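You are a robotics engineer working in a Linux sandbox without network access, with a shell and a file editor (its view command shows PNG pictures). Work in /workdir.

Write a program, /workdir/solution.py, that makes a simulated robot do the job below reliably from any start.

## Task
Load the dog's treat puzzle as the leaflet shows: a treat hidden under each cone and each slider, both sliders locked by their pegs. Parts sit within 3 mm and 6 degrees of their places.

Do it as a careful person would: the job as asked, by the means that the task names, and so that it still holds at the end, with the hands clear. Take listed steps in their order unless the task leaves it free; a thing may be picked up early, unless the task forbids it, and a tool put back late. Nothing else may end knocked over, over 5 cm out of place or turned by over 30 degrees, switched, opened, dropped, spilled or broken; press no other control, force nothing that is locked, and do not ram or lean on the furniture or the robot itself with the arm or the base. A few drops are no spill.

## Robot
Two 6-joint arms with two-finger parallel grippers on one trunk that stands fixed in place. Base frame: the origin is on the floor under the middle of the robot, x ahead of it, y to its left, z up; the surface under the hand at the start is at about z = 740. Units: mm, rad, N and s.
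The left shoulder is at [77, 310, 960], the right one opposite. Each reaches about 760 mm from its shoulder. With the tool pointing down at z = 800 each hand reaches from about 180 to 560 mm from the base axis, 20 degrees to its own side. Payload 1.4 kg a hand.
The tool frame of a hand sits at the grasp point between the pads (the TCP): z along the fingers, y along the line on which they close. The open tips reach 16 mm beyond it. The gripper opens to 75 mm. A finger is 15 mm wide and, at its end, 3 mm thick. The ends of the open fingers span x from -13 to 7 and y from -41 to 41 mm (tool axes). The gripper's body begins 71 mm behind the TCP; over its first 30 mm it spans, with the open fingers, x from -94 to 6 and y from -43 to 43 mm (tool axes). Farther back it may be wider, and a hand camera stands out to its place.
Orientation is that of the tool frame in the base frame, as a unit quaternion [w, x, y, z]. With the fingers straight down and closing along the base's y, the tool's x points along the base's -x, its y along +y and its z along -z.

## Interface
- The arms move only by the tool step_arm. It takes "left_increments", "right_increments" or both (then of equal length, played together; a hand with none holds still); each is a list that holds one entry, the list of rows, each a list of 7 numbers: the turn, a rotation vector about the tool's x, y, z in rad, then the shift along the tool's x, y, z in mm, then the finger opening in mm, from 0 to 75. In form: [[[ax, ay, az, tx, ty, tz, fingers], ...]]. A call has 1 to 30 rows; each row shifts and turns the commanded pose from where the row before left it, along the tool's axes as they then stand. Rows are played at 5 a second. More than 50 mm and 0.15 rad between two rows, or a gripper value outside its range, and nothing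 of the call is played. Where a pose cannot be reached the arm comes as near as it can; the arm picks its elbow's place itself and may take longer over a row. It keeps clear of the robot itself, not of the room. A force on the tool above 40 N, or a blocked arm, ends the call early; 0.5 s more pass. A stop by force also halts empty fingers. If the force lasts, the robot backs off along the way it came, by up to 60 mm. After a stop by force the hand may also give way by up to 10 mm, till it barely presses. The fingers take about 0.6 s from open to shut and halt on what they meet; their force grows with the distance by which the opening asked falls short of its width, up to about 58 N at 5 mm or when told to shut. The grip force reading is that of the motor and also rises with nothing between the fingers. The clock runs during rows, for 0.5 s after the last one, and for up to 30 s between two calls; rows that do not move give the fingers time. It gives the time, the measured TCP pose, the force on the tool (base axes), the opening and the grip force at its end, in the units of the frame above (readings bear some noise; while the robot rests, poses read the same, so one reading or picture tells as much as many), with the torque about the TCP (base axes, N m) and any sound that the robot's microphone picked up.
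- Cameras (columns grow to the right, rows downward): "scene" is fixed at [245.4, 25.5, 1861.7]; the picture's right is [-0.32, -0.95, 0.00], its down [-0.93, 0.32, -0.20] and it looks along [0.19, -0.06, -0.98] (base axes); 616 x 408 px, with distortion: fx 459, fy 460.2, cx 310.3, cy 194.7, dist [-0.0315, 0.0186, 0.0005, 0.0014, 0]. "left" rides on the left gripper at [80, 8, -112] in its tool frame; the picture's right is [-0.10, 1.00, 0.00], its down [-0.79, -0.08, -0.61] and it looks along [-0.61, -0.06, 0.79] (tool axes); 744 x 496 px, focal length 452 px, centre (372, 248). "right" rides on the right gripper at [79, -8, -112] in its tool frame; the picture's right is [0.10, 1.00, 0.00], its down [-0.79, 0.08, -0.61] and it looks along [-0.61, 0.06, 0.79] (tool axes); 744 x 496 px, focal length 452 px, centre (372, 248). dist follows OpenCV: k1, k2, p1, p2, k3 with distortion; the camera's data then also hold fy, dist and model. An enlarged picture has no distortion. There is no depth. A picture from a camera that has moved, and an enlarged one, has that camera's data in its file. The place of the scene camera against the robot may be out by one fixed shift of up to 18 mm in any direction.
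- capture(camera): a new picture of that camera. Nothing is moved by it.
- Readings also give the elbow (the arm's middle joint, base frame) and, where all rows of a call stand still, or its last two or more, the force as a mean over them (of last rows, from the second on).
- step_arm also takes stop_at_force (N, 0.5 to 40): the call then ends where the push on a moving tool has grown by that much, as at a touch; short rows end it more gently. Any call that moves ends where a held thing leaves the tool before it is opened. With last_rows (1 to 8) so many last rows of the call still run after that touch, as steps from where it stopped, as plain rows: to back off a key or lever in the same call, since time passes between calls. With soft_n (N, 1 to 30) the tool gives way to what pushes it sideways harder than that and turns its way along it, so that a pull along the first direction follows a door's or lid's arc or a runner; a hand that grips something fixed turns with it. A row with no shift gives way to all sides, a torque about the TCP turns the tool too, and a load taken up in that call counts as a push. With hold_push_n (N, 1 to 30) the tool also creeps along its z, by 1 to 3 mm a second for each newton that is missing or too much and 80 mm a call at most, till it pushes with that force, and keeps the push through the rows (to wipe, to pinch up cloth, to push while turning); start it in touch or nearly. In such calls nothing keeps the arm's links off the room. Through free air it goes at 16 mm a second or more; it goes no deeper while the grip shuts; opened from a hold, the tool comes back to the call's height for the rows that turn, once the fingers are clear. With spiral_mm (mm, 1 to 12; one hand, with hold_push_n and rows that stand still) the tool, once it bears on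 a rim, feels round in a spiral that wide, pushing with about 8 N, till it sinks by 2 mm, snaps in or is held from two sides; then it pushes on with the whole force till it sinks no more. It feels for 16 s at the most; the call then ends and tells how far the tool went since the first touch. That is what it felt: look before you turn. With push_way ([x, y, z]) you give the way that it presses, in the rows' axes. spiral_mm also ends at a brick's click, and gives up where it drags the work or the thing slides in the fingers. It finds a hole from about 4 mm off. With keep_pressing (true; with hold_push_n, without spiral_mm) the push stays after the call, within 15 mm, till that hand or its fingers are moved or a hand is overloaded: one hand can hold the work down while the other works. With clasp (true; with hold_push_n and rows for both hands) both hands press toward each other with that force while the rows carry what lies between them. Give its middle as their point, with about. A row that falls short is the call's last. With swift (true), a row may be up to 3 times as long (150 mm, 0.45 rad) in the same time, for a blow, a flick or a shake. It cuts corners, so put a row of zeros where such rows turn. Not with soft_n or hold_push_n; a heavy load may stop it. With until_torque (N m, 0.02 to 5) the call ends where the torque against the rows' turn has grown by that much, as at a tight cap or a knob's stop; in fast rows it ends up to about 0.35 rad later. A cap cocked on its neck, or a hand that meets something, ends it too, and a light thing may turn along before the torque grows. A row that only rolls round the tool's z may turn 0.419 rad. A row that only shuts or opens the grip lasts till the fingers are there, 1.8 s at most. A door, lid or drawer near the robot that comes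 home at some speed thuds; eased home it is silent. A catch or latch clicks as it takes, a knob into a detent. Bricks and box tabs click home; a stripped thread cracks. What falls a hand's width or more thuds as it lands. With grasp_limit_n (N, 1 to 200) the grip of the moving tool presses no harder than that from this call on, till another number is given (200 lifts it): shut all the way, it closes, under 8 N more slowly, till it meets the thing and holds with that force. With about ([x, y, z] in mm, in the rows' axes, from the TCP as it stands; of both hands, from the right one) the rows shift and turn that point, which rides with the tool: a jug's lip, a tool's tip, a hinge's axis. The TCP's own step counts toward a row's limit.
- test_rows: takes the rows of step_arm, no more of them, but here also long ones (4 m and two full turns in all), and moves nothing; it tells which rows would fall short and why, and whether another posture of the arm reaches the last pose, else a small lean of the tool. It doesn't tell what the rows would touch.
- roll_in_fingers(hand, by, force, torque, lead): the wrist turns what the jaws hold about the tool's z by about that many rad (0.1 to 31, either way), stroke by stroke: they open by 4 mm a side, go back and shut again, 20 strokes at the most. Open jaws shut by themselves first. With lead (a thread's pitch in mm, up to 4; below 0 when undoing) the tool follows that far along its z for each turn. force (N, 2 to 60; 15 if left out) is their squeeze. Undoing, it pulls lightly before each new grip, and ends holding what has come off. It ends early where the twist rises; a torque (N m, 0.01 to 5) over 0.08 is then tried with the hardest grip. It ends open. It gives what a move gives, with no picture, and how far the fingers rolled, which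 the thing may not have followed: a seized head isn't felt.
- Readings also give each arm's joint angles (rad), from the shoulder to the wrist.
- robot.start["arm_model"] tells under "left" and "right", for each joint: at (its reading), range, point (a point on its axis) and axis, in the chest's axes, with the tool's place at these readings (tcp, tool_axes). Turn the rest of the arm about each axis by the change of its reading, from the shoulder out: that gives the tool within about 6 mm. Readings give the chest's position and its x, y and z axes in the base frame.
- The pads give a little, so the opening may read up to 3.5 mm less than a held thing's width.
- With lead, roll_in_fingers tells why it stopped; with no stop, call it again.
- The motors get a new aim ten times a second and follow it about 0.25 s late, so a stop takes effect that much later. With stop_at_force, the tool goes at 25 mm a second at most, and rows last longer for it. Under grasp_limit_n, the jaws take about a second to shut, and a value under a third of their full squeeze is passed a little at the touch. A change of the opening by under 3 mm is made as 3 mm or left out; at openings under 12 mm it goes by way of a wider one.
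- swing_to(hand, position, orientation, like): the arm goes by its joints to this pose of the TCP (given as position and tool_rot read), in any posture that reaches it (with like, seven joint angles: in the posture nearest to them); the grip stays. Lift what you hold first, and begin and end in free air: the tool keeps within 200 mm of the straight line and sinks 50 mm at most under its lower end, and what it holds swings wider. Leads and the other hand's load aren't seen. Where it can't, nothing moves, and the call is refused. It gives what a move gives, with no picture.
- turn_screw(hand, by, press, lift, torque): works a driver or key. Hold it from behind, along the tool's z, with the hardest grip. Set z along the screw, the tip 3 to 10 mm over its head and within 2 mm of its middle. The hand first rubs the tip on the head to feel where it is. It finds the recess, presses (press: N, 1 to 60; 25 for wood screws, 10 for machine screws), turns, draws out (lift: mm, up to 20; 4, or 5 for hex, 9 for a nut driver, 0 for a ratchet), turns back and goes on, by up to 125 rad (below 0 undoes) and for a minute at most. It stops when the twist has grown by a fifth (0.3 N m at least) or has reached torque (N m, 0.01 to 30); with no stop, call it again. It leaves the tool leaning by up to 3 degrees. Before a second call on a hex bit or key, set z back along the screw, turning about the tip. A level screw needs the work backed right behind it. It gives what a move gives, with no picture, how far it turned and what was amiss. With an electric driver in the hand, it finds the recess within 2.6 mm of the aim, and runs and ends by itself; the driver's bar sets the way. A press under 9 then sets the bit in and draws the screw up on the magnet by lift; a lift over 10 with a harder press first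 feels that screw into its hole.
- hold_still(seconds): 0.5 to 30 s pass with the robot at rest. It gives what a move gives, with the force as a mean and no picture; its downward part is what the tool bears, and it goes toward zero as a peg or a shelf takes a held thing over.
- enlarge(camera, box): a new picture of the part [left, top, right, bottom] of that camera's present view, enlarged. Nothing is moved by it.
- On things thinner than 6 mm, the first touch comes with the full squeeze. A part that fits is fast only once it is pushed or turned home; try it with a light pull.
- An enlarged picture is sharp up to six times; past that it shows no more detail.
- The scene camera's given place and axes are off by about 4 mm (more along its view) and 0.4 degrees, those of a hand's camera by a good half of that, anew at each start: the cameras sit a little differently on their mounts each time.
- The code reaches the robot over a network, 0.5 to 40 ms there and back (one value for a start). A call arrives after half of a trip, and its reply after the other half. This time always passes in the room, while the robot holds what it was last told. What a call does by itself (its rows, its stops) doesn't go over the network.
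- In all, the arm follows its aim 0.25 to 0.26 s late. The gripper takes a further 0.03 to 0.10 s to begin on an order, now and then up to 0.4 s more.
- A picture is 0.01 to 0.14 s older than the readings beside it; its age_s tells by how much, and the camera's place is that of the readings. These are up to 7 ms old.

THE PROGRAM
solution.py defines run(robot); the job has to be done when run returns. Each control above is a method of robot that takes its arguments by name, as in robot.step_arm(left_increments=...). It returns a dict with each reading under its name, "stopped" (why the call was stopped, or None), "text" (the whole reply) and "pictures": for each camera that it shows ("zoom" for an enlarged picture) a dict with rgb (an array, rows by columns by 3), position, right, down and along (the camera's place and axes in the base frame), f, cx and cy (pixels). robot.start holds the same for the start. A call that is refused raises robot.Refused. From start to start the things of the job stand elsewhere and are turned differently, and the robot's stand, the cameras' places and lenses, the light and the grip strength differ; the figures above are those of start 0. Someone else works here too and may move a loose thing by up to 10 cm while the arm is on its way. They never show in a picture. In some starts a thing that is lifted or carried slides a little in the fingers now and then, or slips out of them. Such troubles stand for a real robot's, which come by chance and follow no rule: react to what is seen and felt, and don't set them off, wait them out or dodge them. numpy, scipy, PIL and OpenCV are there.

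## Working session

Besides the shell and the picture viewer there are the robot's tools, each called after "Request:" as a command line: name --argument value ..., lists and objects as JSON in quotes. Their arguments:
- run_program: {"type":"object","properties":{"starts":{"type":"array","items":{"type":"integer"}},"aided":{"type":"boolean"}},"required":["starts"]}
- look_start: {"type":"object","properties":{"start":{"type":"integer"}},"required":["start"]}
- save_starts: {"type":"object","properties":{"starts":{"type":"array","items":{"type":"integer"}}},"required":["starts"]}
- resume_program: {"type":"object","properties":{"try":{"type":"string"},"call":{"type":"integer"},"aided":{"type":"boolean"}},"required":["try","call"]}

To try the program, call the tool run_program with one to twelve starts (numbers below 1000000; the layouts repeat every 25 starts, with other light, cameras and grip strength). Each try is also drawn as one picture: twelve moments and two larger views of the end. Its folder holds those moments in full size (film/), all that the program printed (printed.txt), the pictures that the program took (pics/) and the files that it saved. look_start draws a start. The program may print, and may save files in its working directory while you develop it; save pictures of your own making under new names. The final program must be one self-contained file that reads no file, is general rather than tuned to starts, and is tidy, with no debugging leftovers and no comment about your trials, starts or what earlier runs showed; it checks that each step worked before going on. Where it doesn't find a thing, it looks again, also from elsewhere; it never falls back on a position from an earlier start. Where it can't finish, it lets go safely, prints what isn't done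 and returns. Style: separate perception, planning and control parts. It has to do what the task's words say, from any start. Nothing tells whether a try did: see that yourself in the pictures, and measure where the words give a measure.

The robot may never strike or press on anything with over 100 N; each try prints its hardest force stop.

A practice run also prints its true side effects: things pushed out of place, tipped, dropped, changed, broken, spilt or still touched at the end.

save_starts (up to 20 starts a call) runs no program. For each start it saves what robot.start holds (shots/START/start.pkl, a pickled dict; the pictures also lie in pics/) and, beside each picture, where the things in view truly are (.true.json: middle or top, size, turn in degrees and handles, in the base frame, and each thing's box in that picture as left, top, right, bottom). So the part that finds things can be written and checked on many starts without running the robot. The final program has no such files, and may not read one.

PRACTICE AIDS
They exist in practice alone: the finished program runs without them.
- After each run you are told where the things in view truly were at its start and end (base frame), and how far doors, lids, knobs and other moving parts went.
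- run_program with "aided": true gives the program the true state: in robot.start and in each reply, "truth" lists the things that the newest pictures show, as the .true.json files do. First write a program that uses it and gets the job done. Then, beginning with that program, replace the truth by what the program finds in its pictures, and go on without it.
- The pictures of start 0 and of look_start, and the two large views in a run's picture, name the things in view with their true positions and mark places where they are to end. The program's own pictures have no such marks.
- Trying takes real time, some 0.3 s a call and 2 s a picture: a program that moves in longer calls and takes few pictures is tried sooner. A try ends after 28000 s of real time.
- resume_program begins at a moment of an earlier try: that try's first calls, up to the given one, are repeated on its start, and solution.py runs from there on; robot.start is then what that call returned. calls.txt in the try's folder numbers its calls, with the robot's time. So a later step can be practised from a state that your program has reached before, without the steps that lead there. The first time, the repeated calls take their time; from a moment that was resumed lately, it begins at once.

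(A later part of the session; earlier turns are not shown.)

```bash
cd /workdir; ls runs/059_start47; wc -l runs/059_start47/log.txt; cat runs/059_start47/printed.txt | head -60; sed -n 1,140p runs/059_start47/log.txt | cut -c1-220
```

```text
calls.txt
d
film
film.png
log.txt
pics
printed.txt
solution.py
state
767 runs/059_start47/log.txt
Looking again: the treat is not in the fingers.
Looking again: the treat is not in the fingers.
Looking again: the treat is not in the fingers.
Looking again: the treat is not in the fingers.
Looking again: the treat is not in the fingers.
Looking again: the treat is not in the fingers.
Looking again: the treat is not in the fingers.
Looking again: the treat is not in the fingers.
Looking again: the left arm's move ended early (stopped in row 3 (left hand): the held thing left the tool; the commanded pose is now the measured one).
Looking again: the treat is not where it should be.
Looking again: the treat is not in the fingers.
Looking again: the treat is not in the fingers.
Looking again: the treat is not in the fingers.
Looking again: the left arm's move ended early (stopped in row 3 (left hand): the held thing left the tool; the commanded pose is now the measured one).
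Looking again: the treat is not in the fingers.
Looking again: the treat is not in the fingers.
Looking again: the treat is not in the fingers.
Looking again: no loose treat is to be seen.
Looking again: no loose treat is to be seen.
Looking again: no loose treat is to be seen.
Looking again: no loose treat is to be seen.
Looking again: no loose treat is to be seen.
Looking again: no loose treat is to be seen.
Looking again: no loose treat is to be seen.
Looking again: no loose treat is to be seen.
Looking again: no loose treat is to be seen.
Looking again: no loose treat is to be seen.
Looking again: no loose treat is to be seen.
Looking again: no loose treat is to be seen.
Not done: the slider 1 is not in its place; the peg behind slider 1 is not in its place; the slider 2 is not in its place; the peg behind slider 2 is not in its place; the treat under cone 1 is not in its place; the cone 1 is not in its place; the cone 2 is not in its place; the cone 3 is not in its place.
[1]   step l n=8 t=2  F=[2.1 0.5 1.6] w=75.0 g=0.1 lag [-1.26 -0.3  -1.11] q [ -0. -12. 118.  63.  -0.  -0.]
[2]   step r n=10 t=5  F=[ 1.1 -0.1  0.6] w=75.0 g=0.0 lag [-0.46  0.5  -0.81] q [  0. -11. 118.  63.   0.   0.]
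[6] SURVEY board [473.65 -40.96] -178.3 [('t', 367, -261), ('t', 364, -205), ('t', 382, 182), ('t', 461, 308), ('s', 611, -257), ('p', 529, -194), ('c', 470, -275)] placed 
[7]   step l n=24 t=14  F=[-2.1  1.4 -0.2] w=75.0 g=0.1 lag [0.16 1.86 0.7 ] q [-50.  41.  82.  19.  21.  25.]
[9]  tips None
[10]   step l n=6 t=16  F=[-1.   1.2 -0.2] w=75.0 g=0.1 lag [0.56 0.06 0.7 ] q [-50.  42.  81.  19.  22.  26.]
[12]  tips None
[13]   step l n=12 t=19  F=[-0.1 -0.7 -0.1] w=75.0 g=0.1 lag [ 0.42 -1.23 -1.3 ] q [-35.  20. 116.   7.  23.  27.]
[15]  tips None
[16]   step l n=10 t=22  F=[ 0.2  0.4 -0.3] w=75.0 g=0.0 lag [-0.21 -1.77  1.3 ] q [-55.  16. 121.  -1.   0.   0.]
[18]  tips None
[19]   step l n=20 t=26  F=[-0.3 -0.2  0.3] w=75.0 g=0.0 lag [ 0.71 -0.48  0.5 ] q [-41.  51.  57.  58.   0.   0.]
[20]  fit board 423/450 [-1.39 -1.14  0.53  0.29 -1.   -0.52]
[21]   step l n=16 t=30  F=[ 1.2 -0.1 -0.2] w=75.0 g=0.0 lag [ 0.82  1.64 -0.21] q [-27.  21.  97.  34.  12.  27.]
[22]  fit board 547/576 [ 0.37  0.29 -0.08  0.02  0.94  0.4 ]
[23]   step l n=16 t=35  F=[ 0.   1.2 -0.6] w=75.0 g=0.0 lag [ 0.11 -0.08  0.38] q [-44.  34.  76.  56.  -8. -28.]
[24]  fit board 479/502 [-0.2   0.98 -0.76 -3.24  0.74  2.76]
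[25]   step l n=16 t=39  F=[ 0.3  0.2 -0.5] w=75.0 g=0.0 lag [-0.06 -0.5   1.19] q [ -0. -12. 117.  63.  -0.  -0.]
[29] SURVEY board [473.63 -40.99] -178.3 [('t', 366, -262), ('t', 365, -205), ('t', 380, 181), ('t', 460, 306), ('s', 611, -256), ('p', 528, -195), ('c', 469, -276)] placed 
[33] SURVEY board [473.62 -40.99] -178.3 [('t', 366, -262), ('t', 365, -205), ('t', 380, 181), ('t', 460, 306), ('s', 611, -256), ('p', 529, -193), ('c', 469, -276)] placed 
[34]   step r n=19 t=51  F=[0.1 5.7 1.7] w=74.8 g=0.0 lag [-0.38  6.12 -0.74] q [-43.  14. 115.  39.   6.  26.]
[36]  tips [-1.08  1.85  1.26]
[38]   step r n=2 t=59  F=[-1.  -1.  -0.4] w=75.0 g=0.1 lag [ 1.03 -3.18 -3.14] q [ 26.  33.  80.  55.  -7. -29.]
[39]  fit board 510/530 [ 1.03 -0.36  0.37 -0.47  1.01 -0.87]
[40]   step r n=17 t=64  F=[ 0.7 -0.2  0.2] w=75.0 g=0.1 lag [ 1.58 -1.44 -2.21] q [ 38.  19. 101.  48.   4.  28.]
[41]  fit board 485/512 [ 0.51  0.42 -0.37 -1.17 -0.55  0.59]
[42]   step r n=15 t=68  F=[ 0.1 -0.1  0.2] w=75.0 g=0.0 lag [-1.13 -0.72 -0.19] q [25. 47. 64. 56.  5. 29.]
[43]  fit board 292/315 [ 0.42 -2.15 -0.42 -0.57  0.01 -1.3 ]
[44]   step r n=16 t=72  F=[1.2 0.4 0.6] w=75.0 g=0.0 lag [-0.86 -0.8  -1.41] q [  0. -12. 118.  63.   1.   1.]
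[48] SURVEY board [473.61 -40.99] -178.3 [('t', 366, -262), ('t', 365, -205), ('t', 380, 181), ('t', 460, 306), ('s', 612, -257), ('p', 528, -195), ('c', 469, -276)] placed 
[52] SURVEY board [473.63 -40.99] -178.3 [('t', 367, -261), ('t', 365, -205), ('t', 380, 181), ('t', 460, 306), ('s', 611, -256), ('p', 528, -195), ('c', 469, -276)] placed 
[53]   step r n=22 t=85  F=[ 7.5 17.6 16.7] w=73.6 g=0.0 lag [ 2.98 26.99 12.03] q [-46.  23.  94.  67.  -6.  27.]
[54] LOOK_AROUND right [ 299.07 -509.68  900.  ] [('t', 367, -261, 740), ('t', 365, -205, 740), ('t', 380, 181, 740), ('t', 460, 306, 740), ('s', 611, -256, 740), ('p', 528, -195, 740), ('c', 469, -276, 740)]
[56]   step r n=7 t=93  F=[ 0.9  1.4 -0.6] w=75.0 g=0.0 lag [ -0.81 -14.51 -32.91] q [ 53.  31.  89.  49.  -8. -26.]
[57] LOOK_AROUND right [308.91  55.53 900.  ] [('t', 367, -261, 740), ('t', 365, -205, 740), ('t', 380, 181, 740), ('t', 460, 306, 740), ('s', 611, -256, 740), ('p', 528, -195, 740), ('c', 469, -276, 740), ('c', 513, 140
[58]   step r n=18 t=98  F=[-1.2  0.9  0.4] w=75.0 g=0.1 lag [ 0.64 -5.8  -8.01] q [ -0. -11. 119.  61.   1.  -1.]
[59]   step l n=17 t=102  F=[-1.5  0.  -0.3] w=75.0 g=0.0 lag [-1.3  -1.34  0.7 ] q [-17.  31.  81.  52.  -2.  -1.]
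[60] LOOK_AROUND left [481.56 196.84 900.  ] [('t', 367, -261, 740), ('t', 365, -205, 740), ('t', 380, 181, 740), ('t', 460, 306, 740), ('s', 611, -256, 740), ('p', 528, -195, 740), ('c', 469, -276, 740), ('c', 513, 140,
[61]   step l n=12 t=105  F=[0.8 0.5 0.7] w=75.0 g=0.0 lag [0.54 1.6  0.39] q [  0. -11. 117.  63.  -0.   0.]
[62]   step r n=17 t=109  F=[ 2.8 20.7 21.3] w=73.4 g=0.0 lag [-0.84 20.36 12.83] q [-43.  23.  93.  67.  -5.  -1.]
[63] LOOK_AROUND right [ 299.07 -509.68  900.  ] [('t', 367, -261, 740), ('t', 365, -205, 740), ('t', 380, 181, 740), ('t', 460, 306, 740), ('s', 611, -256, 740), ('p', 528, -195, 740), ('c', 469, -276, 740), ('c', 513, 
[64]   step r n=11 t=112  F=[ 0.3 -0.8  0.3] w=75.0 g=0.0 lag [  5.14  -9.8  -18.61] q [ -1. -10. 120.  59.   2.  -0.]
[65]   step l n=19 t=116  F=[-0.2  0.7  0. ] w=75.0 g=0.0 lag [-1.23  0.68 -0.13] q [-32.  -5. 126.  44.   5.  25.]
[66] LOOK_AROUND left [290.62 179.94 900.  ] [('t', 367, -261, 740), ('t', 365, -205, 740), ('t', 380, 181, 740), ('t', 460, 306, 740), ('s', 611, -256, 740), ('p', 528, -195, 740), ('c', 469, -276, 740), ('c', 513, 140,
[67]   step l n=18 t=120  F=[-1.4  1.8 -1.3] w=75.0 g=0.0 lag [-0.5  -0.11  0.73] q [-58.  35.  74.  56.   5.  28.]
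[68] LOOK_AROUND left [308.91 -55.53 900.  ] [('t', 367, -261, 740), ('t', 365, -205, 740), ('t', 380, 181, 740), ('t', 460, 306, 740), ('s', 611, -256, 740), ('p', 528, -195, 740), ('c', 469, -276, 740), ('c', 513, 140,
[69]   step l n=19 t=125  F=[ 0.1  0.  -0.6] w=75.0 g=0.0 lag [-0.16 -1.7  -1.01] q [ -0. -11. 117.  63.  -0.  -0.]
[70]   step r n=18 t=129  F=[-2.2  1.  -0.1] w=75.0 g=0.0 lag [ 0.65 -8.35 -1.79] q [-31.  37.  73.  57.  -8. -27.]
[71] LOOK_AROUND right [ 444.96 -500.41  900.  ] [('t', 367, -261, 740), ('t', 365, -205, 740), ('t', 380, 181, 740), ('t', 460, 306, 740), ('s', 611, -256, 740), ('p', 528, -195, 740), ('c', 469, -276, 740), ('c', 513, 
[72]   step r n=14 t=132  F=[ 0.5 -0.2 -0.5] w=75.0 g=0.0 lag [ 1.84 -0.9  -2.61] q [  0. -11. 118.  62.   1.   0.]
[73]   step l n=23 t=138  F=[-1.9  0.7 -0.2] w=75.0 g=0.1 lag [0.69 1.61 2.57] q [-16.  46.  57.  46.  -2.  -0.]
[74] LOOK_AROUND left [594.24 169.26 900.  ] [('t', 367, -261, 740), ('t', 365, -205, 740), ('t', 380, 181, 740), ('t', 460, 306, 740), ('s', 611, -256, 740), ('p', 528, -195, 740), ('c', 469, -276, 740), ('c', 513, 140,
[75]   step l n=19 t=142  F=[0.8 0.5 0.4] w=75.0 g=0.0 lag [ 1.14 -1.1   0.19] q [ -0. -11. 117.  63.  -0.  -0.]
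[76]   step r n=17 t=146  F=[-0.5  0.3  1.1] w=75.0 g=0.1 lag [ 0.18 -1.42 -0.88] q [-22.  10. 113.  57.  -2.  24.]
[77] LOOK_AROUND right [ 312.55 -361.8   900.  ] [('t', 367, -261, 740), ('t', 365, -205, 740), ('t', 380, 181, 740), ('t', 460, 306, 740), ('s', 611, -256, 740), ('p', 528, -195, 740), ('c', 469, -276, 740), ('c', 513, 
[78]   step r n=22 t=151  F=[-1.   0.7 -0.2] w=75.0 g=0.1 lag [ 0.07 -2.83 -1.39] q [ -3.  34.  78.  56.  -9. -27.]
[79] LOOK_AROUND right [ 494. -300.  900.] [('t', 367, -261, 740), ('t', 365, -205, 740), ('t', 380, 181, 740), ('t', 460, 306, 740), ('s', 611, -256, 740), ('p', 528, -195, 740), ('c', 469, -276, 740), ('c', 513, 140, 7
[80]   step r n=18 t=156  F=[-1.8 -0.9 -0.5] w=75.0 g=0.1 lag [-0.08 -0.98 -1.07] q [25. 46. 61. 44. -3.  2.]
[81] LOOK_AROUND right [547.85 -46.02 900.  ] [('t', 367, -261, 740), ('t', 365, -205, 740), ('t', 380, 181, 740), ('t', 460, 306, 740), ('s', 611, -256, 740), ('p', 528, -195, 740), ('c', 469, -276, 740), ('c', 513, 140
[82]   step r n=18 t=160  F=[-0.2 -0.7  0.9] w=75.0 g=0.1 lag [-0.4   0.33 -1.35] q [54. 30. 85. 51. -2.  2.]
[83] LOOK_AROUND right [308.91  55.53 900.  ] [('t', 367, -261, 740), ('t', 365, -205, 740), ('t', 380, 181, 740), ('t', 460, 306, 740), ('s', 611, -256, 740), ('p', 528, -195, 740), ('c', 469, -276, 740), ('c', 513, 140
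[84]   step r n=16 t=164  F=[ 0.3  0.3 -0.3] w=75.0 g=0.1 lag [-0.16 -2.   -0.71] q [ -0. -11. 118.  63.   0.  -0.]
[88] SURVEY board [473.62 -40.98] -178.3 [('t', 367, -261), ('t', 365, -205), ('t', 380, 181), ('t', 460, 306), ('s', 611, -256), ('p', 524, -199), ('c', 469, -276), ('c', 513, 140), ('t', 547, 266), ('s', 605, 120), ('p
[89]   step r n=22 t=173  F=[ 7.7 18.6 15.1] w=73.6 g=0.1 lag [-0.12 26.79 12.03] q [-47.  23.  94.  67.  -6.  27.]
[90] LOOK_AROUND right [ 299.07 -509.68  900.  ] [('t', 367, -261, 740), ('t', 365, -205, 740), ('t', 380, 181, 740), ('t', 460, 306, 740), ('s', 611, -256, 740), ('p', 524, -199, 740), ('c', 469, -276, 740), ('c', 513, 
[91]   step r n=17 t=177  F=[ 1.5 -0.6 -0.4] w=75.0 g=0.3 lag [ -0.26  -8.1  -16.11] q [ -0. -11. 121.  59.   2.  -0.]
[92]   step l n=13 t=180  F=[-0.3 -0.3  0.2] w=75.0 g=0.2 lag [-0.3  -0.82  0.46] q [-32.   8. 112.  58.  -1.  -2.]
[93] LOOK_AROUND left [290.62 179.94 900.  ] [('t', 367, -261, 740), ('t', 365, -205, 740), ('t', 380, 181, 740), ('t', 460, 306, 740), ('s', 611, -256, 740), ('p', 524, -199, 740), ('c', 469, -276, 740), ('c', 513, 140,
[94]   step l n=19 t=185  F=[-2.5 -0.1 -0.8] w=75.0 g=0.1 lag [-0.11  0.24 -0.22] q [-16.  48.  60.  57.  -8. -28.]
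[95] LOOK_AROUND left [537.9  183.05 865.  ] [('t', 367, -261, 740), ('t', 365, -205, 740), ('t', 380, 181, 740), ('t', 460, 306, 740), ('s', 611, -256, 740), ('p', 524, -199, 740), ('c', 469, -276, 740), ('c', 513, 140,
[96]   step l n=17 t=189  F=[1.7 0.1 0.3] w=75.0 g=0.1 lag [ 0.84 -0.3   0.49] q [ -0. -12. 117.  63.  -0.  -1.]
[97]   step r n=17 t=193  F=[ 2.8 23.5 19.5] w=73.1 g=0.0 lag [-3.74 22.06  9.63] q [-44.  24.  93.  67.  -6.  -1.]
[98] LOOK_AROUND right [ 299.07 -509.68  900.  ] [('t', 367, -261, 740), ('t', 365, -205, 740), ('t', 380, 181, 740), ('t', 460, 306, 740), ('s', 611, -256, 740), ('p', 524, -199, 740), ('c', 469, -276, 740), ('c', 513, 
[99]   step r n=11 t=196  F=[ 1.5  1.1 -0.4] w=75.0 g=0.0 lag [  8.14 -14.6  -22.71] q [ -1.  -9. 121.  57.   4.  -1.]
[100]   step l n=24 t=201  F=[-0.3  1.3 -0.4] w=75.0 g=0.1 lag [-1.3   1.69  0.93] q [-57.  34.  75.  56.   5.  27.]
[101] LOOK_AROUND left [308.91 -55.53 900.  ] [('t', 367, -261, 740), ('t', 365, -205, 740), ('t', 380, 181, 740), ('t', 460, 306, 740), ('s', 611, -256, 740), ('p', 524, -199, 740), ('c', 469, -276, 740), ('c', 513, 140
[102]   step l n=19 t=205  F=[-0.9  0.1 -1. ] w=75.0 g=0.1 lag [ 1.34 -0.1  -0.21] q [ -0. -11. 117.  63.   0.   0.]
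[103]   step r n=22 t=210  F=[-0.7 -1.1  1.1] w=75.0 g=0.1 lag [  6.8   -8.67 -24.15] q [53. 32. 87. 49. -1.  2.]
[104] LOOK_AROUND right [308.91  55.53 900.  ] [('t', 367, -261, 740), ('t', 365, -205, 740), ('t', 380, 181, 740), ('t', 460, 306, 740), ('s', 611, -256, 740), ('p', 524, -199, 740), ('c', 469, -276, 740), ('c', 513, 14
[105]   step r n=30 t=217  F=[-2.2  0.1  0.6] w=75.0 g=0.1 lag [ 1.95 -5.85 -1.69] q [-30.  37.  74.  56.  -9. -27.]
[106] LOOK_AROUND right [ 444.96 -500.41  900.  ] [('t', 367, -261, 740), ('t', 365, -205, 740), ('t', 380, 181, 740), ('t', 460, 306, 740), ('s', 611, -256, 740), ('p', 524, -199, 740), ('c', 469, -276, 740), ('c', 513,
[107]   step r n=14 t=220  F=[0.3 0.1 0.8] w=75.0 g=0.0 lag [ 1.14 -1.3  -4.31] q [ -0. -11. 118.  62.   0.  -0.]
[108]   step l n=25 t=226  F=[-0.5  0.5  0.3] w=75.0 g=0.1 lag [-0.03 -0.39  0.06] q [-14.  49.  53.  51.  12.  27.]
[109] LOOK_AROUND left [594.24 169.26 900.  ] [('t', 367, -261, 740), ('t', 365, -205, 740), ('t', 380, 181, 740), ('t', 460, 306, 740), ('s', 611, -256, 740), ('p', 524, -199, 740), ('c', 469, -276, 740), ('c', 513, 140
[110]   step l n=24 t=231  F=[ 0.8 -0.1 -0.2] w=75.0 g=0.0 lag [-0.63  0.28  0.17] q [-32.  -5. 125.  44.   5.  26.]
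[111] LOOK_AROUND left [290.62 179.94 900.  ] [('t', 367, -261, 740), ('t', 365, -205, 740), ('t', 380, 181, 740), ('t', 460, 306, 740), ('s', 611, -256, 740), ('p', 524, -199, 740), ('c', 469, -276, 740), ('c', 513, 140
[112]   step l n=14 t=235  F=[ 0.8  0.2 -0.4] w=75.0 g=0.0 lag [ 0.44  0.1  -0.01] q [ -0. -11. 117.  63.   0.   0.]
[113]   step r n=17 t=239  F=[-0.6  0.4 -0.7] w=75.0 g=0.0 lag [-0.72 -1.02 -0.88] q [-22.  10. 112.  58.  -2.  24.]
[114] LOOK_AROUND right [ 312.55 -361.8   900.  ] [('t', 367, -261, 740), ('t', 365, -205, 740), ('t', 380, 181, 740), ('t', 460, 306, 740), ('s', 611, -256, 740), ('p', 524, -199, 740), ('c', 469, -276, 740), ('c', 513,
[115]   step r n=22 t=244  F=[-1.8 -0.3 -0.3] w=75.0 g=0.0 lag [ 0.77 -2.03  0.21] q [ -3.  34.  78.  56.  -9. -27.]
[116] LOOK_AROUND right [ 494. -300.  900.] [('t', 367, -261, 740), ('t', 365, -205, 740), ('t', 380, 181, 740), ('t', 460, 306, 740), ('s', 611, -256, 740), ('p', 524, -199, 740), ('c', 469, -276, 740), ('c', 513, 140, 
[117]   step r n=11 t=247  F=[0.2 0.3 0.8] w=75.0 g=0.1 lag [ 2.04 -0.2  -0.31] q [ -0. -11. 117.  63.  -0.  -0.]
[118]   step l n=23 t=252  F=[-1.2  1.8  0.8] w=75.0 g=0.1 lag [ 1.81 -0.08 -0.25] q [-57.  35.  75.  54.  -2.  -1.]
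[119] LOOK_AROUND left [308.91 -55.53 900.  ] [('t', 367, -261, 740), ('t', 365, -205, 740), ('t', 380, 181, 740), ('t', 460, 306, 740), ('s', 611, -256, 740), ('p', 524, -199, 740), ('c', 469, -276, 740), ('c', 513, 140
[120]   step l n=18 t=256  F=[-0.8  0.1 -0.7] w=75.0 g=0.0 lag [ 1.24  1.   -0.01] q [  0. -11. 117.  63.  -0.   0.]
[124] SURVEY board [473.62 -40.99] -178.3 [('t', 367, -260), ('t', 365, -205), ('t', 380, 181), ('t', 460, 306), ('s', 611, -256), ('p', 529, -193), ('c', 469, -276), ('c', 513, 140), ('t', 547, 266), ('s', 605, 120), ('
[124] TRANSFER ('left', 'treat', array([459.76, 305.95, 740.  ]), 'tilt', 10, 'treat under cone 3', np.float64(0.18))
[124] PICK
[125]   step l n=18 t=266  F=[ 0.9 -0.9 -0.4] w=48.1 g=0.0 lag [-0.87 -0.9  -1.48] q [ -2.  32. 101.  36.  -1.   0.]
[126]  slide [-4.92 -3.65 -5.01] 0.96
[127]  fit treat 134/175 [ 0.3   0.32  0.03 -2.17  0.09  3.09] at [452.68 302.39 738.08]
[128]   step l n=9 t=268  F=[0.  0.5 0. ] w=48.1 g=0.0 lag [-0.22 -0.19  1.12] q [ -3.  35. 104.  29.  -1.  -0.]
[129]  fit treat 129/166 [ 0.23  0.31  0.01 -1.24 -0.17 -0.1 ] at [451.44 302.22 737.99]
[130]   step l n=8 t=271  F=[-1.5  1.2 -0.1] w=48.1 g=0.1 lag [-0.77 -0.96  0.56] q [ -3.  38. 103.  27.  -2.  -1.]
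[131]  fit treat 128/164 [ 0.15 -0.06 -0.04 -0.43 -0.7  -0.19] at [451.01 301.52 737.8 ]
[132]   step l n=4 t=273  F=[-0.2 -0.9 -0.2] w=48.1 g=0.0 lag [-0.22 -0.47  0.55] q [ -3.  38. 103.  27.  -2.  -1.]
[133]  fit treat 127/164 [ 0.03  0.19  0.03 -0.12  0.09  0.1 ] at [450.89 301.61 737.9 ]
[134]   step l n=3 t=276 {'grasp_limit_n': 3} F=[1.6 0.4 3.8] w=9.0 g=0.0 lag [ 0.58 -0.07  1.65] q [ -3.  38. 103.  27.  -2.  -1.]
[135]   step l n=3 t=277  F=[0.  0.1 0.5] w=47.8 g=0.1 lag [-0.02  0.13  0.95] q [ -3.  38. 103.  27.  -2.  -1.]
[135] SETBACK the treat is not in the fingers
[136]   step l n=8 t=280  F=[-0.8 -0.1 -0.5] w=47.8 g=0.1 lag [ 0.31  0.05 -1.19] q [ -3.  34. 101.  33.  -2.  -1.]
[137]   step l n=12 t=282  F=[ 1.4 -0.7  0.8] w=47.8 g=0.1 lag [-0.36 -0.7   1.49] q [ -0. -11. 117.  63.  -1.  -1.]
[141] SURVEY board [473.63 -40.99] -178.3 [('t', 367, -261), ('t', 365, -205), ('t', 380, 181), ('t', 462, 308), ('s', 611, -256), ('p', 526, -197), ('c', 469, -276), ('c', 513, 140), ('t', 547, 266), ('s', 605, 120), ('
[142]   step l n=16 t=290  F=[-1.  -0.4 -0.3] w=75.0 g=0.0 lag [-0.35 -0.99  0.3 ] q [-20.  21. 104.  53.  -1.  24.]
[144]  fit treat 153/175 [ 0.48  0.41  0.01  0.11 -0.01 -0.06] at [455.81 302.17 739.94]
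[144] EXAMINED left treat [455.81 302.17 746.  ] axis [0. 0. 1.] True
[144] TRANSFER ('left', 'treat', array([380.47, 180.79, 740.  ]), 'tilt', 10, 'treat under cone 3', np.float64(0.18))
[144] PICK
[145]   step l n=29 t=298  F=[-0.6  0.4  0.3] w=46.9 g=0.0 lag [ 1.01 -0.02 -1.22] q [-24.  24. 112.  40. -11. -81.]
[146]  slide [-4.73 -0.74 -3.64] 0.97
[147]  fit treat 146/175 [ 0.15  0.24  0.   -1.53 -2.09  3.89] at [374.2  177.95 740.25]
[148]   step l n=9 t=301  F=[0.9 1.2 0.2] w=46.9 g=0.0 lag [ 1.26 -1.4   0.52] q [-24.  28. 115.  35. -11. -82.]
[149]  fit treat 130/164 [-0.19  0.1   0.02 -1.04 -0.63  0.03] at [373.17 177.32 740.28]
[150]   step l n=8 t=304  F=[-0.2  0.5 -0.1] w=46.9 g=0.1 lag [-0.59 -0.79 -0.27] q [-24.  31. 117.  30. -11. -82.]
[151]  fit treat 137/166 [-0.03  0.06  0.   -0.17  1.54 -0.1 ] at [372.99 178.85 740.17]
[152]   step l n=4 t=305  F=[ 0.6  0.3 -0.2] w=46.9 g=0.0 lag [-0.77 -0.28 -0.45] q [-24.  30. 117.  30. -11. -82.]
[153]  fit treat 136/166 [ 0.04 -0.07 -0.    0.13 -0.16  0.17] at [373.13 178.69 740.34]
[154]   step l n=3 t=310 {'grasp_limit_n': 3} F=[ 0.2 -0.2  1.7] w=0.0 g=25.7 lag [-0.27 -2.18  1.25] q [-24.  30. 117.  30. -11. -81.]
[155]   step l n=3 t=311  F=[-0.4  0.1  0.6] w=48.3 g=0.0 lag [-0.47 -1.38  0.25] q [-23.  30. 117.  30. -10. -81.]
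[155] SETBACK the treat is not in the fingers
[156]   step l n=8 t=314  F=[ 0.1  0.4 -0.8] w=48.3 g=0.0 lag [-0.75 -1.07 -0.64] q [-24.  25. 115.  37. -10. -81.]
[157]   step l n=15 t=317  F=[-0.5 -0.6 -0.7] w=48.3 g=0.0 lag [ 1.04 -0.9  -0.11] q [ -1. -11. 117.  63.  -1.  -1.]
[161] SURVEY board [473.64 -41.  ] -178.3 [('t', 366, -262), ('t', 365, -205), ('t', 382, 183), ('t', 462, 308), ('s', 612, -257), ('p', 529, -193), ('c', 469, -276), ('c', 513, 140), ('t', 547, 266), ('s', 605, 120), ('
[162]   step l n=15 t=324  F=[-0.4  0.3  0.3] w=75.0 g=0.2 lag [-2.09  0.08  1.53] q [-32.  10. 117.  38.  -8. -30.]
[164]  fit treat 147/174 [ 0.25  0.07  0.   -0.63 -0.11  0.93] at [376.46 179.78 740.93]
[164] EXAMINED left treat [376.46 179.78 746.  ] axis [0. 0. 1.] True
[165]   step l n=16 t=329  F=[ 1.3  0.1 -0.9] w=75.0 g=0.0 lag [-0.55  0.31 -0.6 ] q [-20.  21. 104.  52.  -1.  24.]
[167]  fit treat 146/175 [ 0.41  0.44  0.   -0.11 -0.02  0.15] at [456.26 303.51 740.15]
[167] EXAMINED left treat [456.26 303.51 746.  ] axis [0. 0. 1.] True
[167] TRANSFER ('right', 'treat', array([ 365.97, -261.5 ,  740.  ]), 'tilt', 5, 'treat under slider 2', np.float64(0.2))
```

```bash
cd /workdir; ls runs/059_start47/d | head -40; ls runs/059_start47/pics | head -30; cat dev/src/35_calibration.py; grep -n "def fingertip_shift" -A48 dev/src/30_perception.py
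```

```text
0006_scene.jpg
0006_scene.pkl
0009_tips.jpg
0009_tips.pkl
0012_tips.jpg
0012_tips.pkl
0015_tips.jpg
0015_tips.pkl
0018_tips.jpg
0018_tips.pkl
0020_board.jpg
0020_board.pkl
0022_board.jpg
0022_board.pkl
0024_board.jpg
0024_board.pkl
0029_scene.jpg
0029_scene.pkl
0033_scene.jpg
0033_scene.pkl
0036_tips.jpg
0036_tips.pkl
0039_board.jpg
0039_board.pkl
0041_board.jpg
0041_board.pkl
0043_board.jpg
0043_board.pkl
0048_scene.jpg
0048_scene.pkl
0052_scene.jpg
0052_scene.pkl
0088_scene.jpg
0088_scene.pkl
0124_scene.jpg
0124_scene.pkl
0126_look.jpg
0126_look.pkl
0127_part.pkl
0127_treat.jpg
000_left.json
000_left.png
000_right.json
000_right.png
000_scene.json
000_scene.png
003_zoom.json
003_zoom.png
004_zoom.json
004_zoom.png
005_zoom.json
005_zoom.png
006_zoom.json
006_zoom.png
009_left.json
009_left.png
010_zoom.json
010_zoom.png
012_left.json
012_left.png
013_zoom.json
013_zoom.png
015_left.json
015_left.png
016_zoom.json
016_zoom.png
019_left.json
019_left.png
020_zoom.json
020_zoom.png
# ---------------------------------------------------------------- perception: where the hands truly are

class Calibration:
    """Maps joint readings to true tool poses in the scene camera's frame, learnt from what the hand cameras see.

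    Each arm has six joint offsets, a shift of its tool and a shift of its base; a last shift is shared by both.
    The offsets are taken to leave the tool's position unchanged in the middle of the arm's range.
    """
    ARM_DOUBT = np.concatenate([np.radians([0.6, 0.8, 1.0, 3.0, 2.2, 2.6]), [1.5, 1.5, 2.5], [2.5] * 3])
    DOUBT = np.concatenate([ARM_DOUBT, ARM_DOUBT, [9.0, 9.0, 2.0]])
    MIDDLE = {hand: joint_angles(hand, moved(400, 280 * side, 860) @ pointing(0, 0)) for hand, side in SIDE.items()}

    def __init__(self):
        self.errors = np.zeros(len(self.DOUBT))
        self.sightings = {hand: [] for hand in SIDE}

    def _parts(self, hand, errors=None):
        """The shift of an arm's base, its joint offsets and the shift of its tool."""
        errors = self.errors if errors is None else errors
        offsets, tool, base = np.split(errors[:12] if hand == "left" else errors[12:24], [6, 9])
        middle = self.MIDDLE[hand]
        base = base + errors[24:] - (tool_pose(hand, middle + offsets) - tool_pose(hand, middle))[:3, 3]
        return moved(*base), offsets, moved(*tool)

    @property
    def robot_pose(self):
        return moved(*self.errors[24:])

    def true_pose(self, hand, q, errors=None):
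        base, offsets, tool = self._parts(hand, errors)
        return base @ tool_pose(hand, q + offsets) @ tool

    def true_joints(self, hand, pose):
        base, _, tool = self._parts(hand)
        return joint_angles(hand, inverse(base) @ pose @ inverse(tool))

    def read_joints(self, hand, pose):
        """The joint readings at which the tool truly has this pose."""
        return self.true_joints(hand, pose) - self._parts(hand)[1]

    def room(self, hand, q):
        """How far the joints are from their limits at these readings, whether the readings are right or not."""
        offsets = self._parts(hand)[1]
        return np.minimum(q + np.minimum(offsets, 0) - JOINT_LOW, JOINT_HIGH - q - np.maximum(offsets, 0))

    def forget(self, hand):
        self.sightings[hand] = []

    def learn(self, hand, q, seen, known, doubt):
        """Takes in points, as the hand saw them under the present mapping and as the scene camera knows them."""
        in_tool = apply(inverse(self.true_pose(hand, q)), seen)
        self.sightings[hand] += [np.concatenate([q, a, b, doubt]) for a, b in zip(in_tool, known)]
        tables = {name: np.array(rows) for name, rows in self.sightings.items() if rows}

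        def misfit(scaled):
            gaps = [(apply(self.true_pose(name, rows[:, :6], scaled * self.DOUBT), rows[:, None, 6:9])[:, 0]
                     - rows[:, 9:12]) / rows[:, 12:] for name, rows in tables.items()]
            gaps = np.vstack(gaps).ravel()
            return np.concatenate([gaps / (1 + (gaps / 3) ** 2) ** 0.25, scaled])

        self.errors = least_squares(misfit, self.errors / self.DOUBT, max_nfev=15).x * self.DOUBT


402:def fingertip_shift(view, tool, opening):
403-    """How far the camera sits from its given place, in the tool frame; None if the tips do not stand out."""
404-    tips = apply(tool, [(5.5, side * (opening / 2 + TIP_ROUNDING), TIP) for side in (1, -1)])
405-    pixels, found = view.pixels(tips), []
406-    across = unit(pixels[0] - pixels[1])
407-    for pixel, side in zip(pixels, (1, -1)):
408-        way = np.array([across[1], -across[0]]) * np.sign(across[0]) - 0.7 * side * across
409-        for reach in (view.focal / 10, view.focal / 22):
410-            pixel = dark_end(view, pixel, reach, way)
411-            if pixel is None:
412-                return None
413-        found.append(pixel)
414-    squares = [np.eye(3) - np.outer(ray, ray) for ray in unit(view.rays(found))]
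415-    eye = np.linalg.solve(sum(squares), sum(square @ tip for square, tip in zip(squares, tips)))
416-    miss = max(length(square @ (tip - eye)) for square, tip in zip(squares, tips))
417-    return (eye - view.eye) @ tool[:3, :3] if miss < 0.5 and length(eye - view.eye) < 16 else None
418-
419-
420-def enlarged(robot, camera, lens, points):
421-    pixels = np.clip(lens.pixels(points), 0, lens.size)
422-    low, high = pixels.min(0), pixels.max(0)
423-    half = lens.size / 2 * np.clip(np.max((high - low) / lens.size), 1 / 6, 1)
424-    middle = np.clip((low + high) / 2, half, lens.size - half)
425-    box = [int(round(value)) for value in (*(middle - half), *(middle + half))]
426-    return robot.enlarge(camera=camera, box=box)["pictures"]["zoom"]
427-
428-
```

View /workdir/runs/059_start47/film.png

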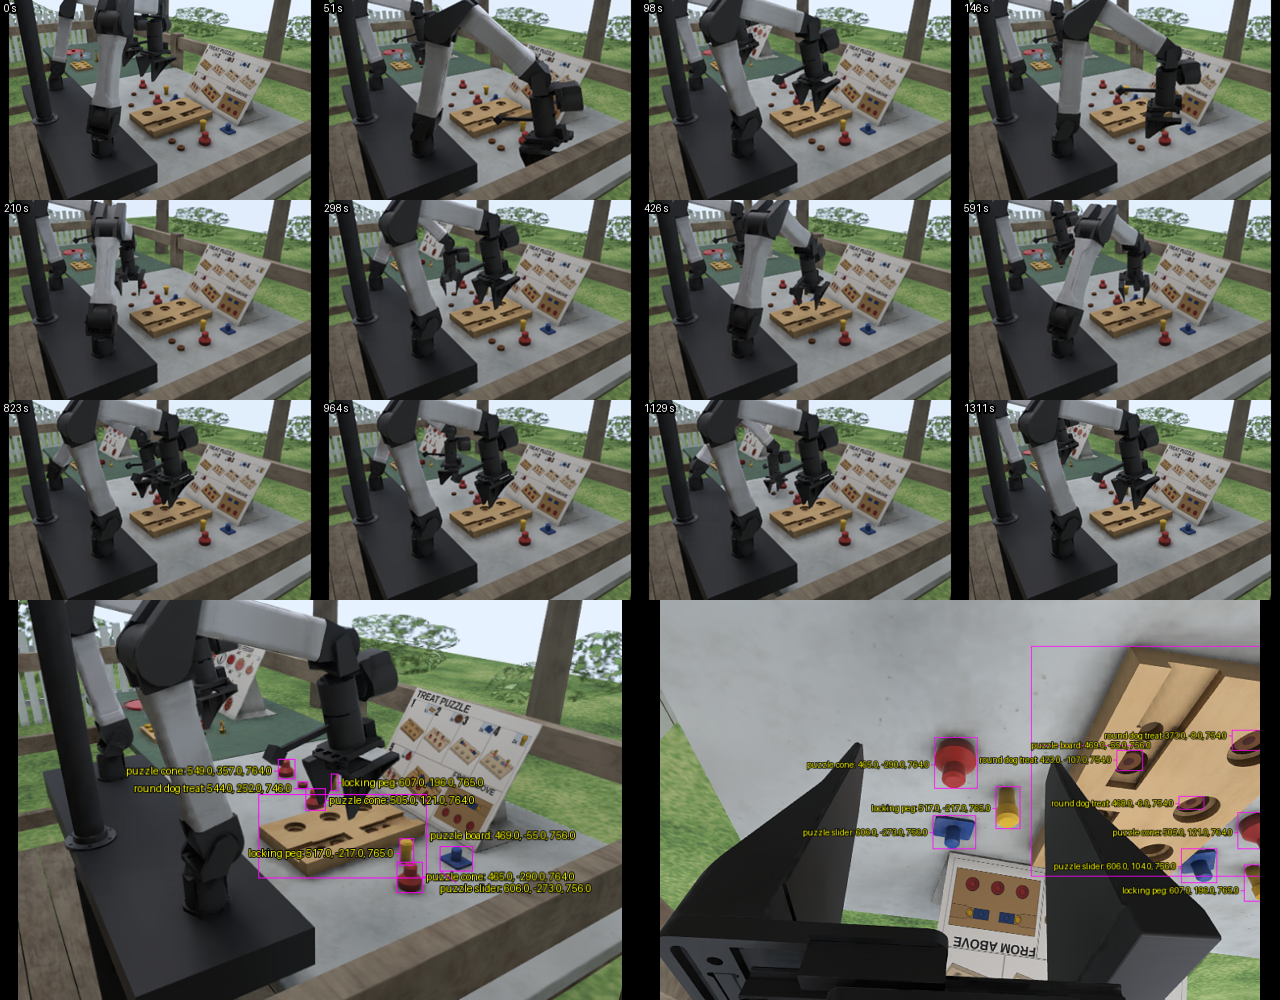

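```bash
cd /workdir/dev; D=../runs/059_start47; python3 mont.py /tmp/m.png 3 620 $D/pics/010_zoom.png $D/pics/013_zoom.png $D/pics/016_zoom.png $D/pics/020_zoom.png $D/pics/000_scene.png $D/d/0088_scene.jpg; grep -n "RAILING" -B2 -A4 src/20_models.py; grep -n "def dark_end" -A28 src/30_perception.py; cat src/32_scene.py
```

```text
293-BOARD = Board()
294-PLATFORM = Block(grid([-150, 172], [-438, 438], [800, 860]))
295:RAILING = Block(grid([-400, 1200], [-1200, -TABLE_HALF_WIDTH - 5], [-100, 900]))
296-LEAFLET = Block([(x, y, z) for x, z in ((-2, 0), (136, 272), (195, 0)) for y in (-212, 212)])
297-LEAFLET_MARKS = {"cone": [(-87, 42), (-127, 42), (-167, 42), (63, 74), (30, 65), (-3, 57), (112, 124)],
298-                 "slider": [(-107, 85), (-148, 85)], "wood": [(-107, 60), (-147, 60), (-70, 30), (-185, 30)]}
299-LEAFLET_LEAN = np.radians(26.8)
389:def dark_end(view, pixel, reach, way):
390-    """Where the largest dark patch within reach of a pixel ends in this direction; None if none stands out."""
391-    rows, columns = np.mgrid[:view.size[1], :view.size[0]]
392-    near = np.hypot(columns - pixel[0], rows - pixel[1]) < reach
393-    dark, bright = np.percentile(view.light[near], (1.5, 80))
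394-    patches = blobs(opened(view.light < np.log((np.exp(dark) + np.exp(bright)) / 2), 1) & near, 20)
395-    if bright - dark < 0.45 or not patches:
396-        return None
397-    patch = max(patches, key=np.sum)
398-    spots = np.column_stack([columns[patch], rows[patch]])
399-    return spots[np.argsort(spots @ way)[-3:]].mean(0)
400-
401-
402-def fingertip_shift(view, tool, opening):
403-    """How far the camera sits from its given place, in the tool frame; None if the tips do not stand out."""
404-    tips = apply(tool, [(5.5, side * (opening / 2 + TIP_ROUNDING), TIP) for side in (1, -1)])
405-    pixels, found = view.pixels(tips), []
406-    across = unit(pixels[0] - pixels[1])
407-    for pixel, side in zip(pixels, (1, -1)):
408-        way = np.array([across[1], -across[0]]) * np.sign(across[0]) - 0.7 * side * across
409-        for reach in (view.focal / 10, view.focal / 22):
410-            pixel = dark_end(view, pixel, reach, way)
411-            if pixel is None:
412-                return None
413-        found.append(pixel)
414-    squares = [np.eye(3) - np.outer(ray, ray) for ray in unit(view.rays(found))]
415-    eye = np.linalg.solve(sum(squares), sum(square @ tip for square, tip in zip(squares, tips)))
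416-    miss = max(length(square @ (tip - eye)) for square, tip in zip(squares, tips))
417-    return (eye - view.eye) @ tool[:3, :3] if miss < 0.5 and length(eye - view.eye) < 16 else None
# ---------------------------------------------------------------- perception: finding things

def over_table(table, points, margin=0.0):
    x, y = points[..., 0], points[..., 1] - table[1, 3]
    return (x > TABLE_NEAR + margin) & (x < TABLE_FAR - margin) & (np.abs(y) < TABLE_HALF_WIDTH - margin)


def find_table(view):
    """Pose of the table's middle line, from the steps in colour at its side edges; a railing may hide the near one."""
    middles, score, bare = np.arange(-320, 100, 4.0), 0, (view.saturation < 0.13) & ~view.covered
    for side in (1, -1):
        inner, outer = (view.pixels(apply(on_table(0, middles, 0), grid(range(170, 880, 10), [side * y], [0])))
                        for y in (TABLE_HALF_WIDTH - 9, TABLE_HALF_WIDTH + 9))
        step = sum(np.abs(view.lookup(channel, inner, np.nan) - view.lookup(channel, outer, np.nan))
                   for channel in (view.light, view.saturation))
        shown = view.lookup(bare, inner, False) & ~view.lookup(view.covered, outer, True)
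        score += np.nansum(np.minimum(step, 0.4) * shown, 1) * (side * (view.eye[1] - middles) < TABLE_HALF_WIDTH)
    return on_table(0, middles[score.argmax()], 0)


def mosaic(tiles):
    """Joins enlarged pictures of one camera into a single picture."""
    focal = max(tile["f"] for tile in tiles)
    spans = np.array([(np.array([(0, 0), tile["rgb"].shape[1::-1]]) - (tile["cx"], tile["cy"])) * focal / tile["f"]
                      for tile in tiles])
    low, high = spans[:, 0].min(0), spans[:, 1].max(0)
    canvas = np.zeros((*np.ceil(high - low).astype(int)[::-1], 3), np.uint8)
    for tile, span in zip(tiles, spans):
        scale = focal / tile["f"]
        shift = span[0] - low + (scale - 1) / 2
        cv2.warpAffine(tile["rgb"], np.array([[scale, 0, shift[0]], [0, scale, shift[1]]]), canvas.shape[1::-1],
                       canvas, cv2.INTER_LINEAR, cv2.BORDER_TRANSPARENT)
    return dict(tiles[0], rgb=canvas, f=focal, cx=-low[0], cy=-low[1])


def find_leaflet(view):
    """Pose of the middle of the leaflet's front edge, from the coloured marks printed on it."""
    x, y, yaw = grid(np.arange(540, 860, 5), np.arange(-400, 250, 5), np.radians(np.arange(-21, 22, 3))).T
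    poses = on_table(x, y, yaw)
    hits = sum(view.lookup(view.colour[name], view.pixels(apply(
        poses @ turned(Y, LEAFLET_LEAN), [(0, *mark) for mark in marks])), False).sum(1)
        for name, marks in LEAFLET_MARKS.items())
    best = hits == hits.max()
    return on_table(*(np.median(values[best]) for values in (x, y, yaw))) if hits.max() >= 9 else None


def best_silhouette(view, pieces, blob, rests):
    """Of these resting poses, the one that covers a blob best when slid over it, and the share of it that is hit."""
    rows, columns = np.nonzero(blob)
    centre, middle = np.array([columns.mean(), rows.mean()]), np.vstack(pieces).mean(0, keepdims=True)
    window = copy.copy(view)
    corners = apply(rests[0], np.vstack(pieces))
    spot = view.at_height(centre, corners[:, 2].mean())
    half = int(1.3 * length(corners - corners.mean(0)).max() * view.focal / max(view.local(spot)[2], 80)) + 2
    window.centre, window.size = view.centre - centre + half, np.array([2 * half + 1] * 2)
    low, high = np.array([columns.min(), rows.min()]), np.array([columns.max(), rows.max()])
    worth = np.pad(np.where(blob, 1, np.where(view.covered, 0, -1)).astype(np.float32), half)
    worth = worth[low[1]:high[1] + 2 * half + 1, low[0]:high[0] + 2 * half + 1]
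    results = []
    for rest in rests:
        anchor = apply(rest, middle)[0]
        template = window.silhouette(pieces, moved(*view.at_height(centre, anchor[2]) - anchor) @ rest)
        _, score, _, place = cv2.minMaxLoc(cv2.matchTemplate(worth, template.astype(np.float32), cv2.TM_CCORR))
        score *= 1 if lean(rest) < 0.1 else 0.9
        results.append((score, moved(*view.at_height(low + place, anchor[2]) - anchor) @ rest))
    pose = max(results, key=lambda result: result[0])[1]
    outline = view.silhouette(pieces, pose)
    return pose, (outline & blob).sum() / max((outline & ~view.covered).sum(), 0.5 * outline.sum(), 1)


def board_guesses(view):
    """Rough poses of the board, from the largest patches of wood in the uncovered part of a view."""
    lenient = copy.copy(view)
    lenient.covered = off_board(view)
    rests = on_table(0, 0, np.radians(np.arange(0, 180, 3)))
    stiffness = stiffness_of([1e-4, 1e-4, 0.4, 60, 60, 1e-3])
    for blob in sorted(blobs(opened(view.colour["wood"] & ~view.covered, 2), 3000), key=np.sum)[-2:]:
        pose, share = best_silhouette(lenient, BOARD.block.pieces, blob, rests)
        if share > 0.35:
            match = partial(match_outline, shape=BOARD.block, mask=blob)
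            outlined = fit_edges(lenient, pose, match, (36, 28, 20, 12, 8, 5), stiffness).pose
            yield from (start @ turned(Z, flip) for start in (pose, outlined) for flip in (0, np.pi))


def find_board(view, known):
    """The board's fit anywhere in a view, or None; once a pose is known, so is the height."""
    doubt = [0.005, 0.005, 0.1, 15, 15, 12 if known is None else 0.1]
    starts = [*board_guesses(view), *([] if known is None else [known])]
    fits = [fit_board(view, start, doubt) for start in starts]
    best = max(fits, key=lambda fit: fit.matched * fit.share, default=None)
    return best if best and best.matched * best.share > 80 and best.share > 0.45 else None


def standing_poses(shape):
    return turned(Z, np.radians(np.arange(0, 180, 6)) if shape is SLIDER else [0.0])


def leaning_poses(shape):
    leans = turned(Y, np.radians(np.arange(15, 121, 15)))[:, None] @ standing_poses(shape)[::8]
    return shape.toppled(leans.reshape(-1, 4, 4), 18)


def settled(view, shape, pose):
    """The pose moved along the line of sight until the part rests on the board or on the table."""
    ray = Thing(shape, pose).middle - view.eye
    poses = moved(*np.outer(np.arange(-40, 40, 0.5), ray / -ray[2]).T) @ pose
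    points = apply(inverse(view.board) @ poses, np.vstack([shape.corners, shape.corners * (0.5, 0.5, 1)]))
    return poses[max(np.argmax(np.any(BOARD.surface(points, -1.5) > points[..., 2], 1)) - 1, 0)]


def locate(view, shape, blob):
    """The pose of the part that shows as this blob, on the table or else on the board, and how well it covers it."""
    lenient = copy.copy(view)
    others = np.any([view.colour[other.name] for other in SHAPES if other is not shape], 0)
    lenient.covered = view.covered | (view.silhouette(BOARD.block.pieces, view.board) | opened(others, 2)) & ~blob
    rests = np.concatenate([standing_poses(shape), shape.toppled(shape.fallen, 36)])
    pose, share = best_silhouette(lenient, shape.pieces, blob, raised(rests, TABLE))
    if coverage(view, shape, pose, shown=False) < 0.6:
        return pose, share
    rests = np.concatenate([standing_poses(shape), leaning_poses(shape)])
    pose, share = best_silhouette(view, shape.pieces, blob, raised(rests, TABLE + BOARD.SEAT))
    return settled(view, shape, pose), share


def find_things(view, shape):
    """All parts of a shape that show in the uncovered part of a view."""
    things = []
    bare = (view.saturation < 0.2) & (view.light > np.percentile(view.light, 90) - 0.9)
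    queue = blobs(part_mask(view, shape), 40)
    while queue:
        blob = queue.pop()
        spot = view.at_height(np.argwhere(blob).mean(0)[::-1], TABLE + shape.height / 2)
        size = 2 * shape.radius * shape.height * (view.focal / view.local(spot)[2]) ** 2
        if not 0.3 * size < blob.sum() < 8 * size:
            continue
        pose, share = locate(view, shape, blob)
        outline = grown(view.silhouette(shape.pieces, pose), 2)
        ring = grown(outline, 4) & ~outline & ~view.covered
        if share > 0.62 and ring.any() and (bare | view.colour["wood"])[ring].mean() > 0.4:
            things.append(Thing(shape, pose))
            queue += blobs(blob & ~outline, 40)
    return things


def find_in_slot(view, slot):
    """The pose on the board of the part that sits in a slot, or None if there is none."""
    places = straight(slot.home, slot.entry, 19 if slot.shape is SLIDER else 1)
    shares = [coverage(view, slot.shape, view.board @ place) for place in places]
    if max(shares) < 0.25:
        return None
    fit = fit_seated(view, slot, places[np.argmax(shares)])
    place = inverse(view.board) @ fit.pose
    seated = slot.shape in (TREAT, SLIDER) or length((place - slot.home)[:2, 3]) < 2
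    return place if seated and fit.share > max(0.68, 1.25 - coverage(view, slot.shape, fit.pose)) else None


class SceneCamera:
    """The fixed camera, whose frame (set to the table's height) serves as the world frame."""

    def __init__(self, robot):
        self.robot, self.picture = robot, robot.start["pictures"]["scene"]
        self.pose = camera_pose(self.picture)
        white = table_white(self.picture, self.pose, partial(over_table, on_table(0, -110, 0), margin=130))
        self.white = np.ones(3) if white is None else white

    def first_view(self):
        return View(self.picture, self.pose, self.white)

    def look(self, points):
        """A view that holds these points, put together from four enlarged pictures."""
        lens = Lens(self.picture, self.pose)
        corners = np.clip(lens.pixels(points), 0, lens.size)
        middle, span = (corners.min(0) + corners.max(0)) / 2, np.ptp(corners, axis=0)
        size = lens.size * max(np.max(span / lens.size) * 0.55, 1 / 6)
        spread = grid((-1, 1), (-1, 1)) * np.maximum(span - size, 0) / 2
        origins = np.clip(middle - size / 2 + spread, 0, lens.size - size)
        tiles = [self.robot.enlarge(camera="scene", box=[int(value) for value in (*origin, *(origin + size))])
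                 for origin in np.unique(origins, axis=0)]
        return View(mosaic([tile["pictures"]["zoom"] for tile in tiles]), self.pose, self.white)
```

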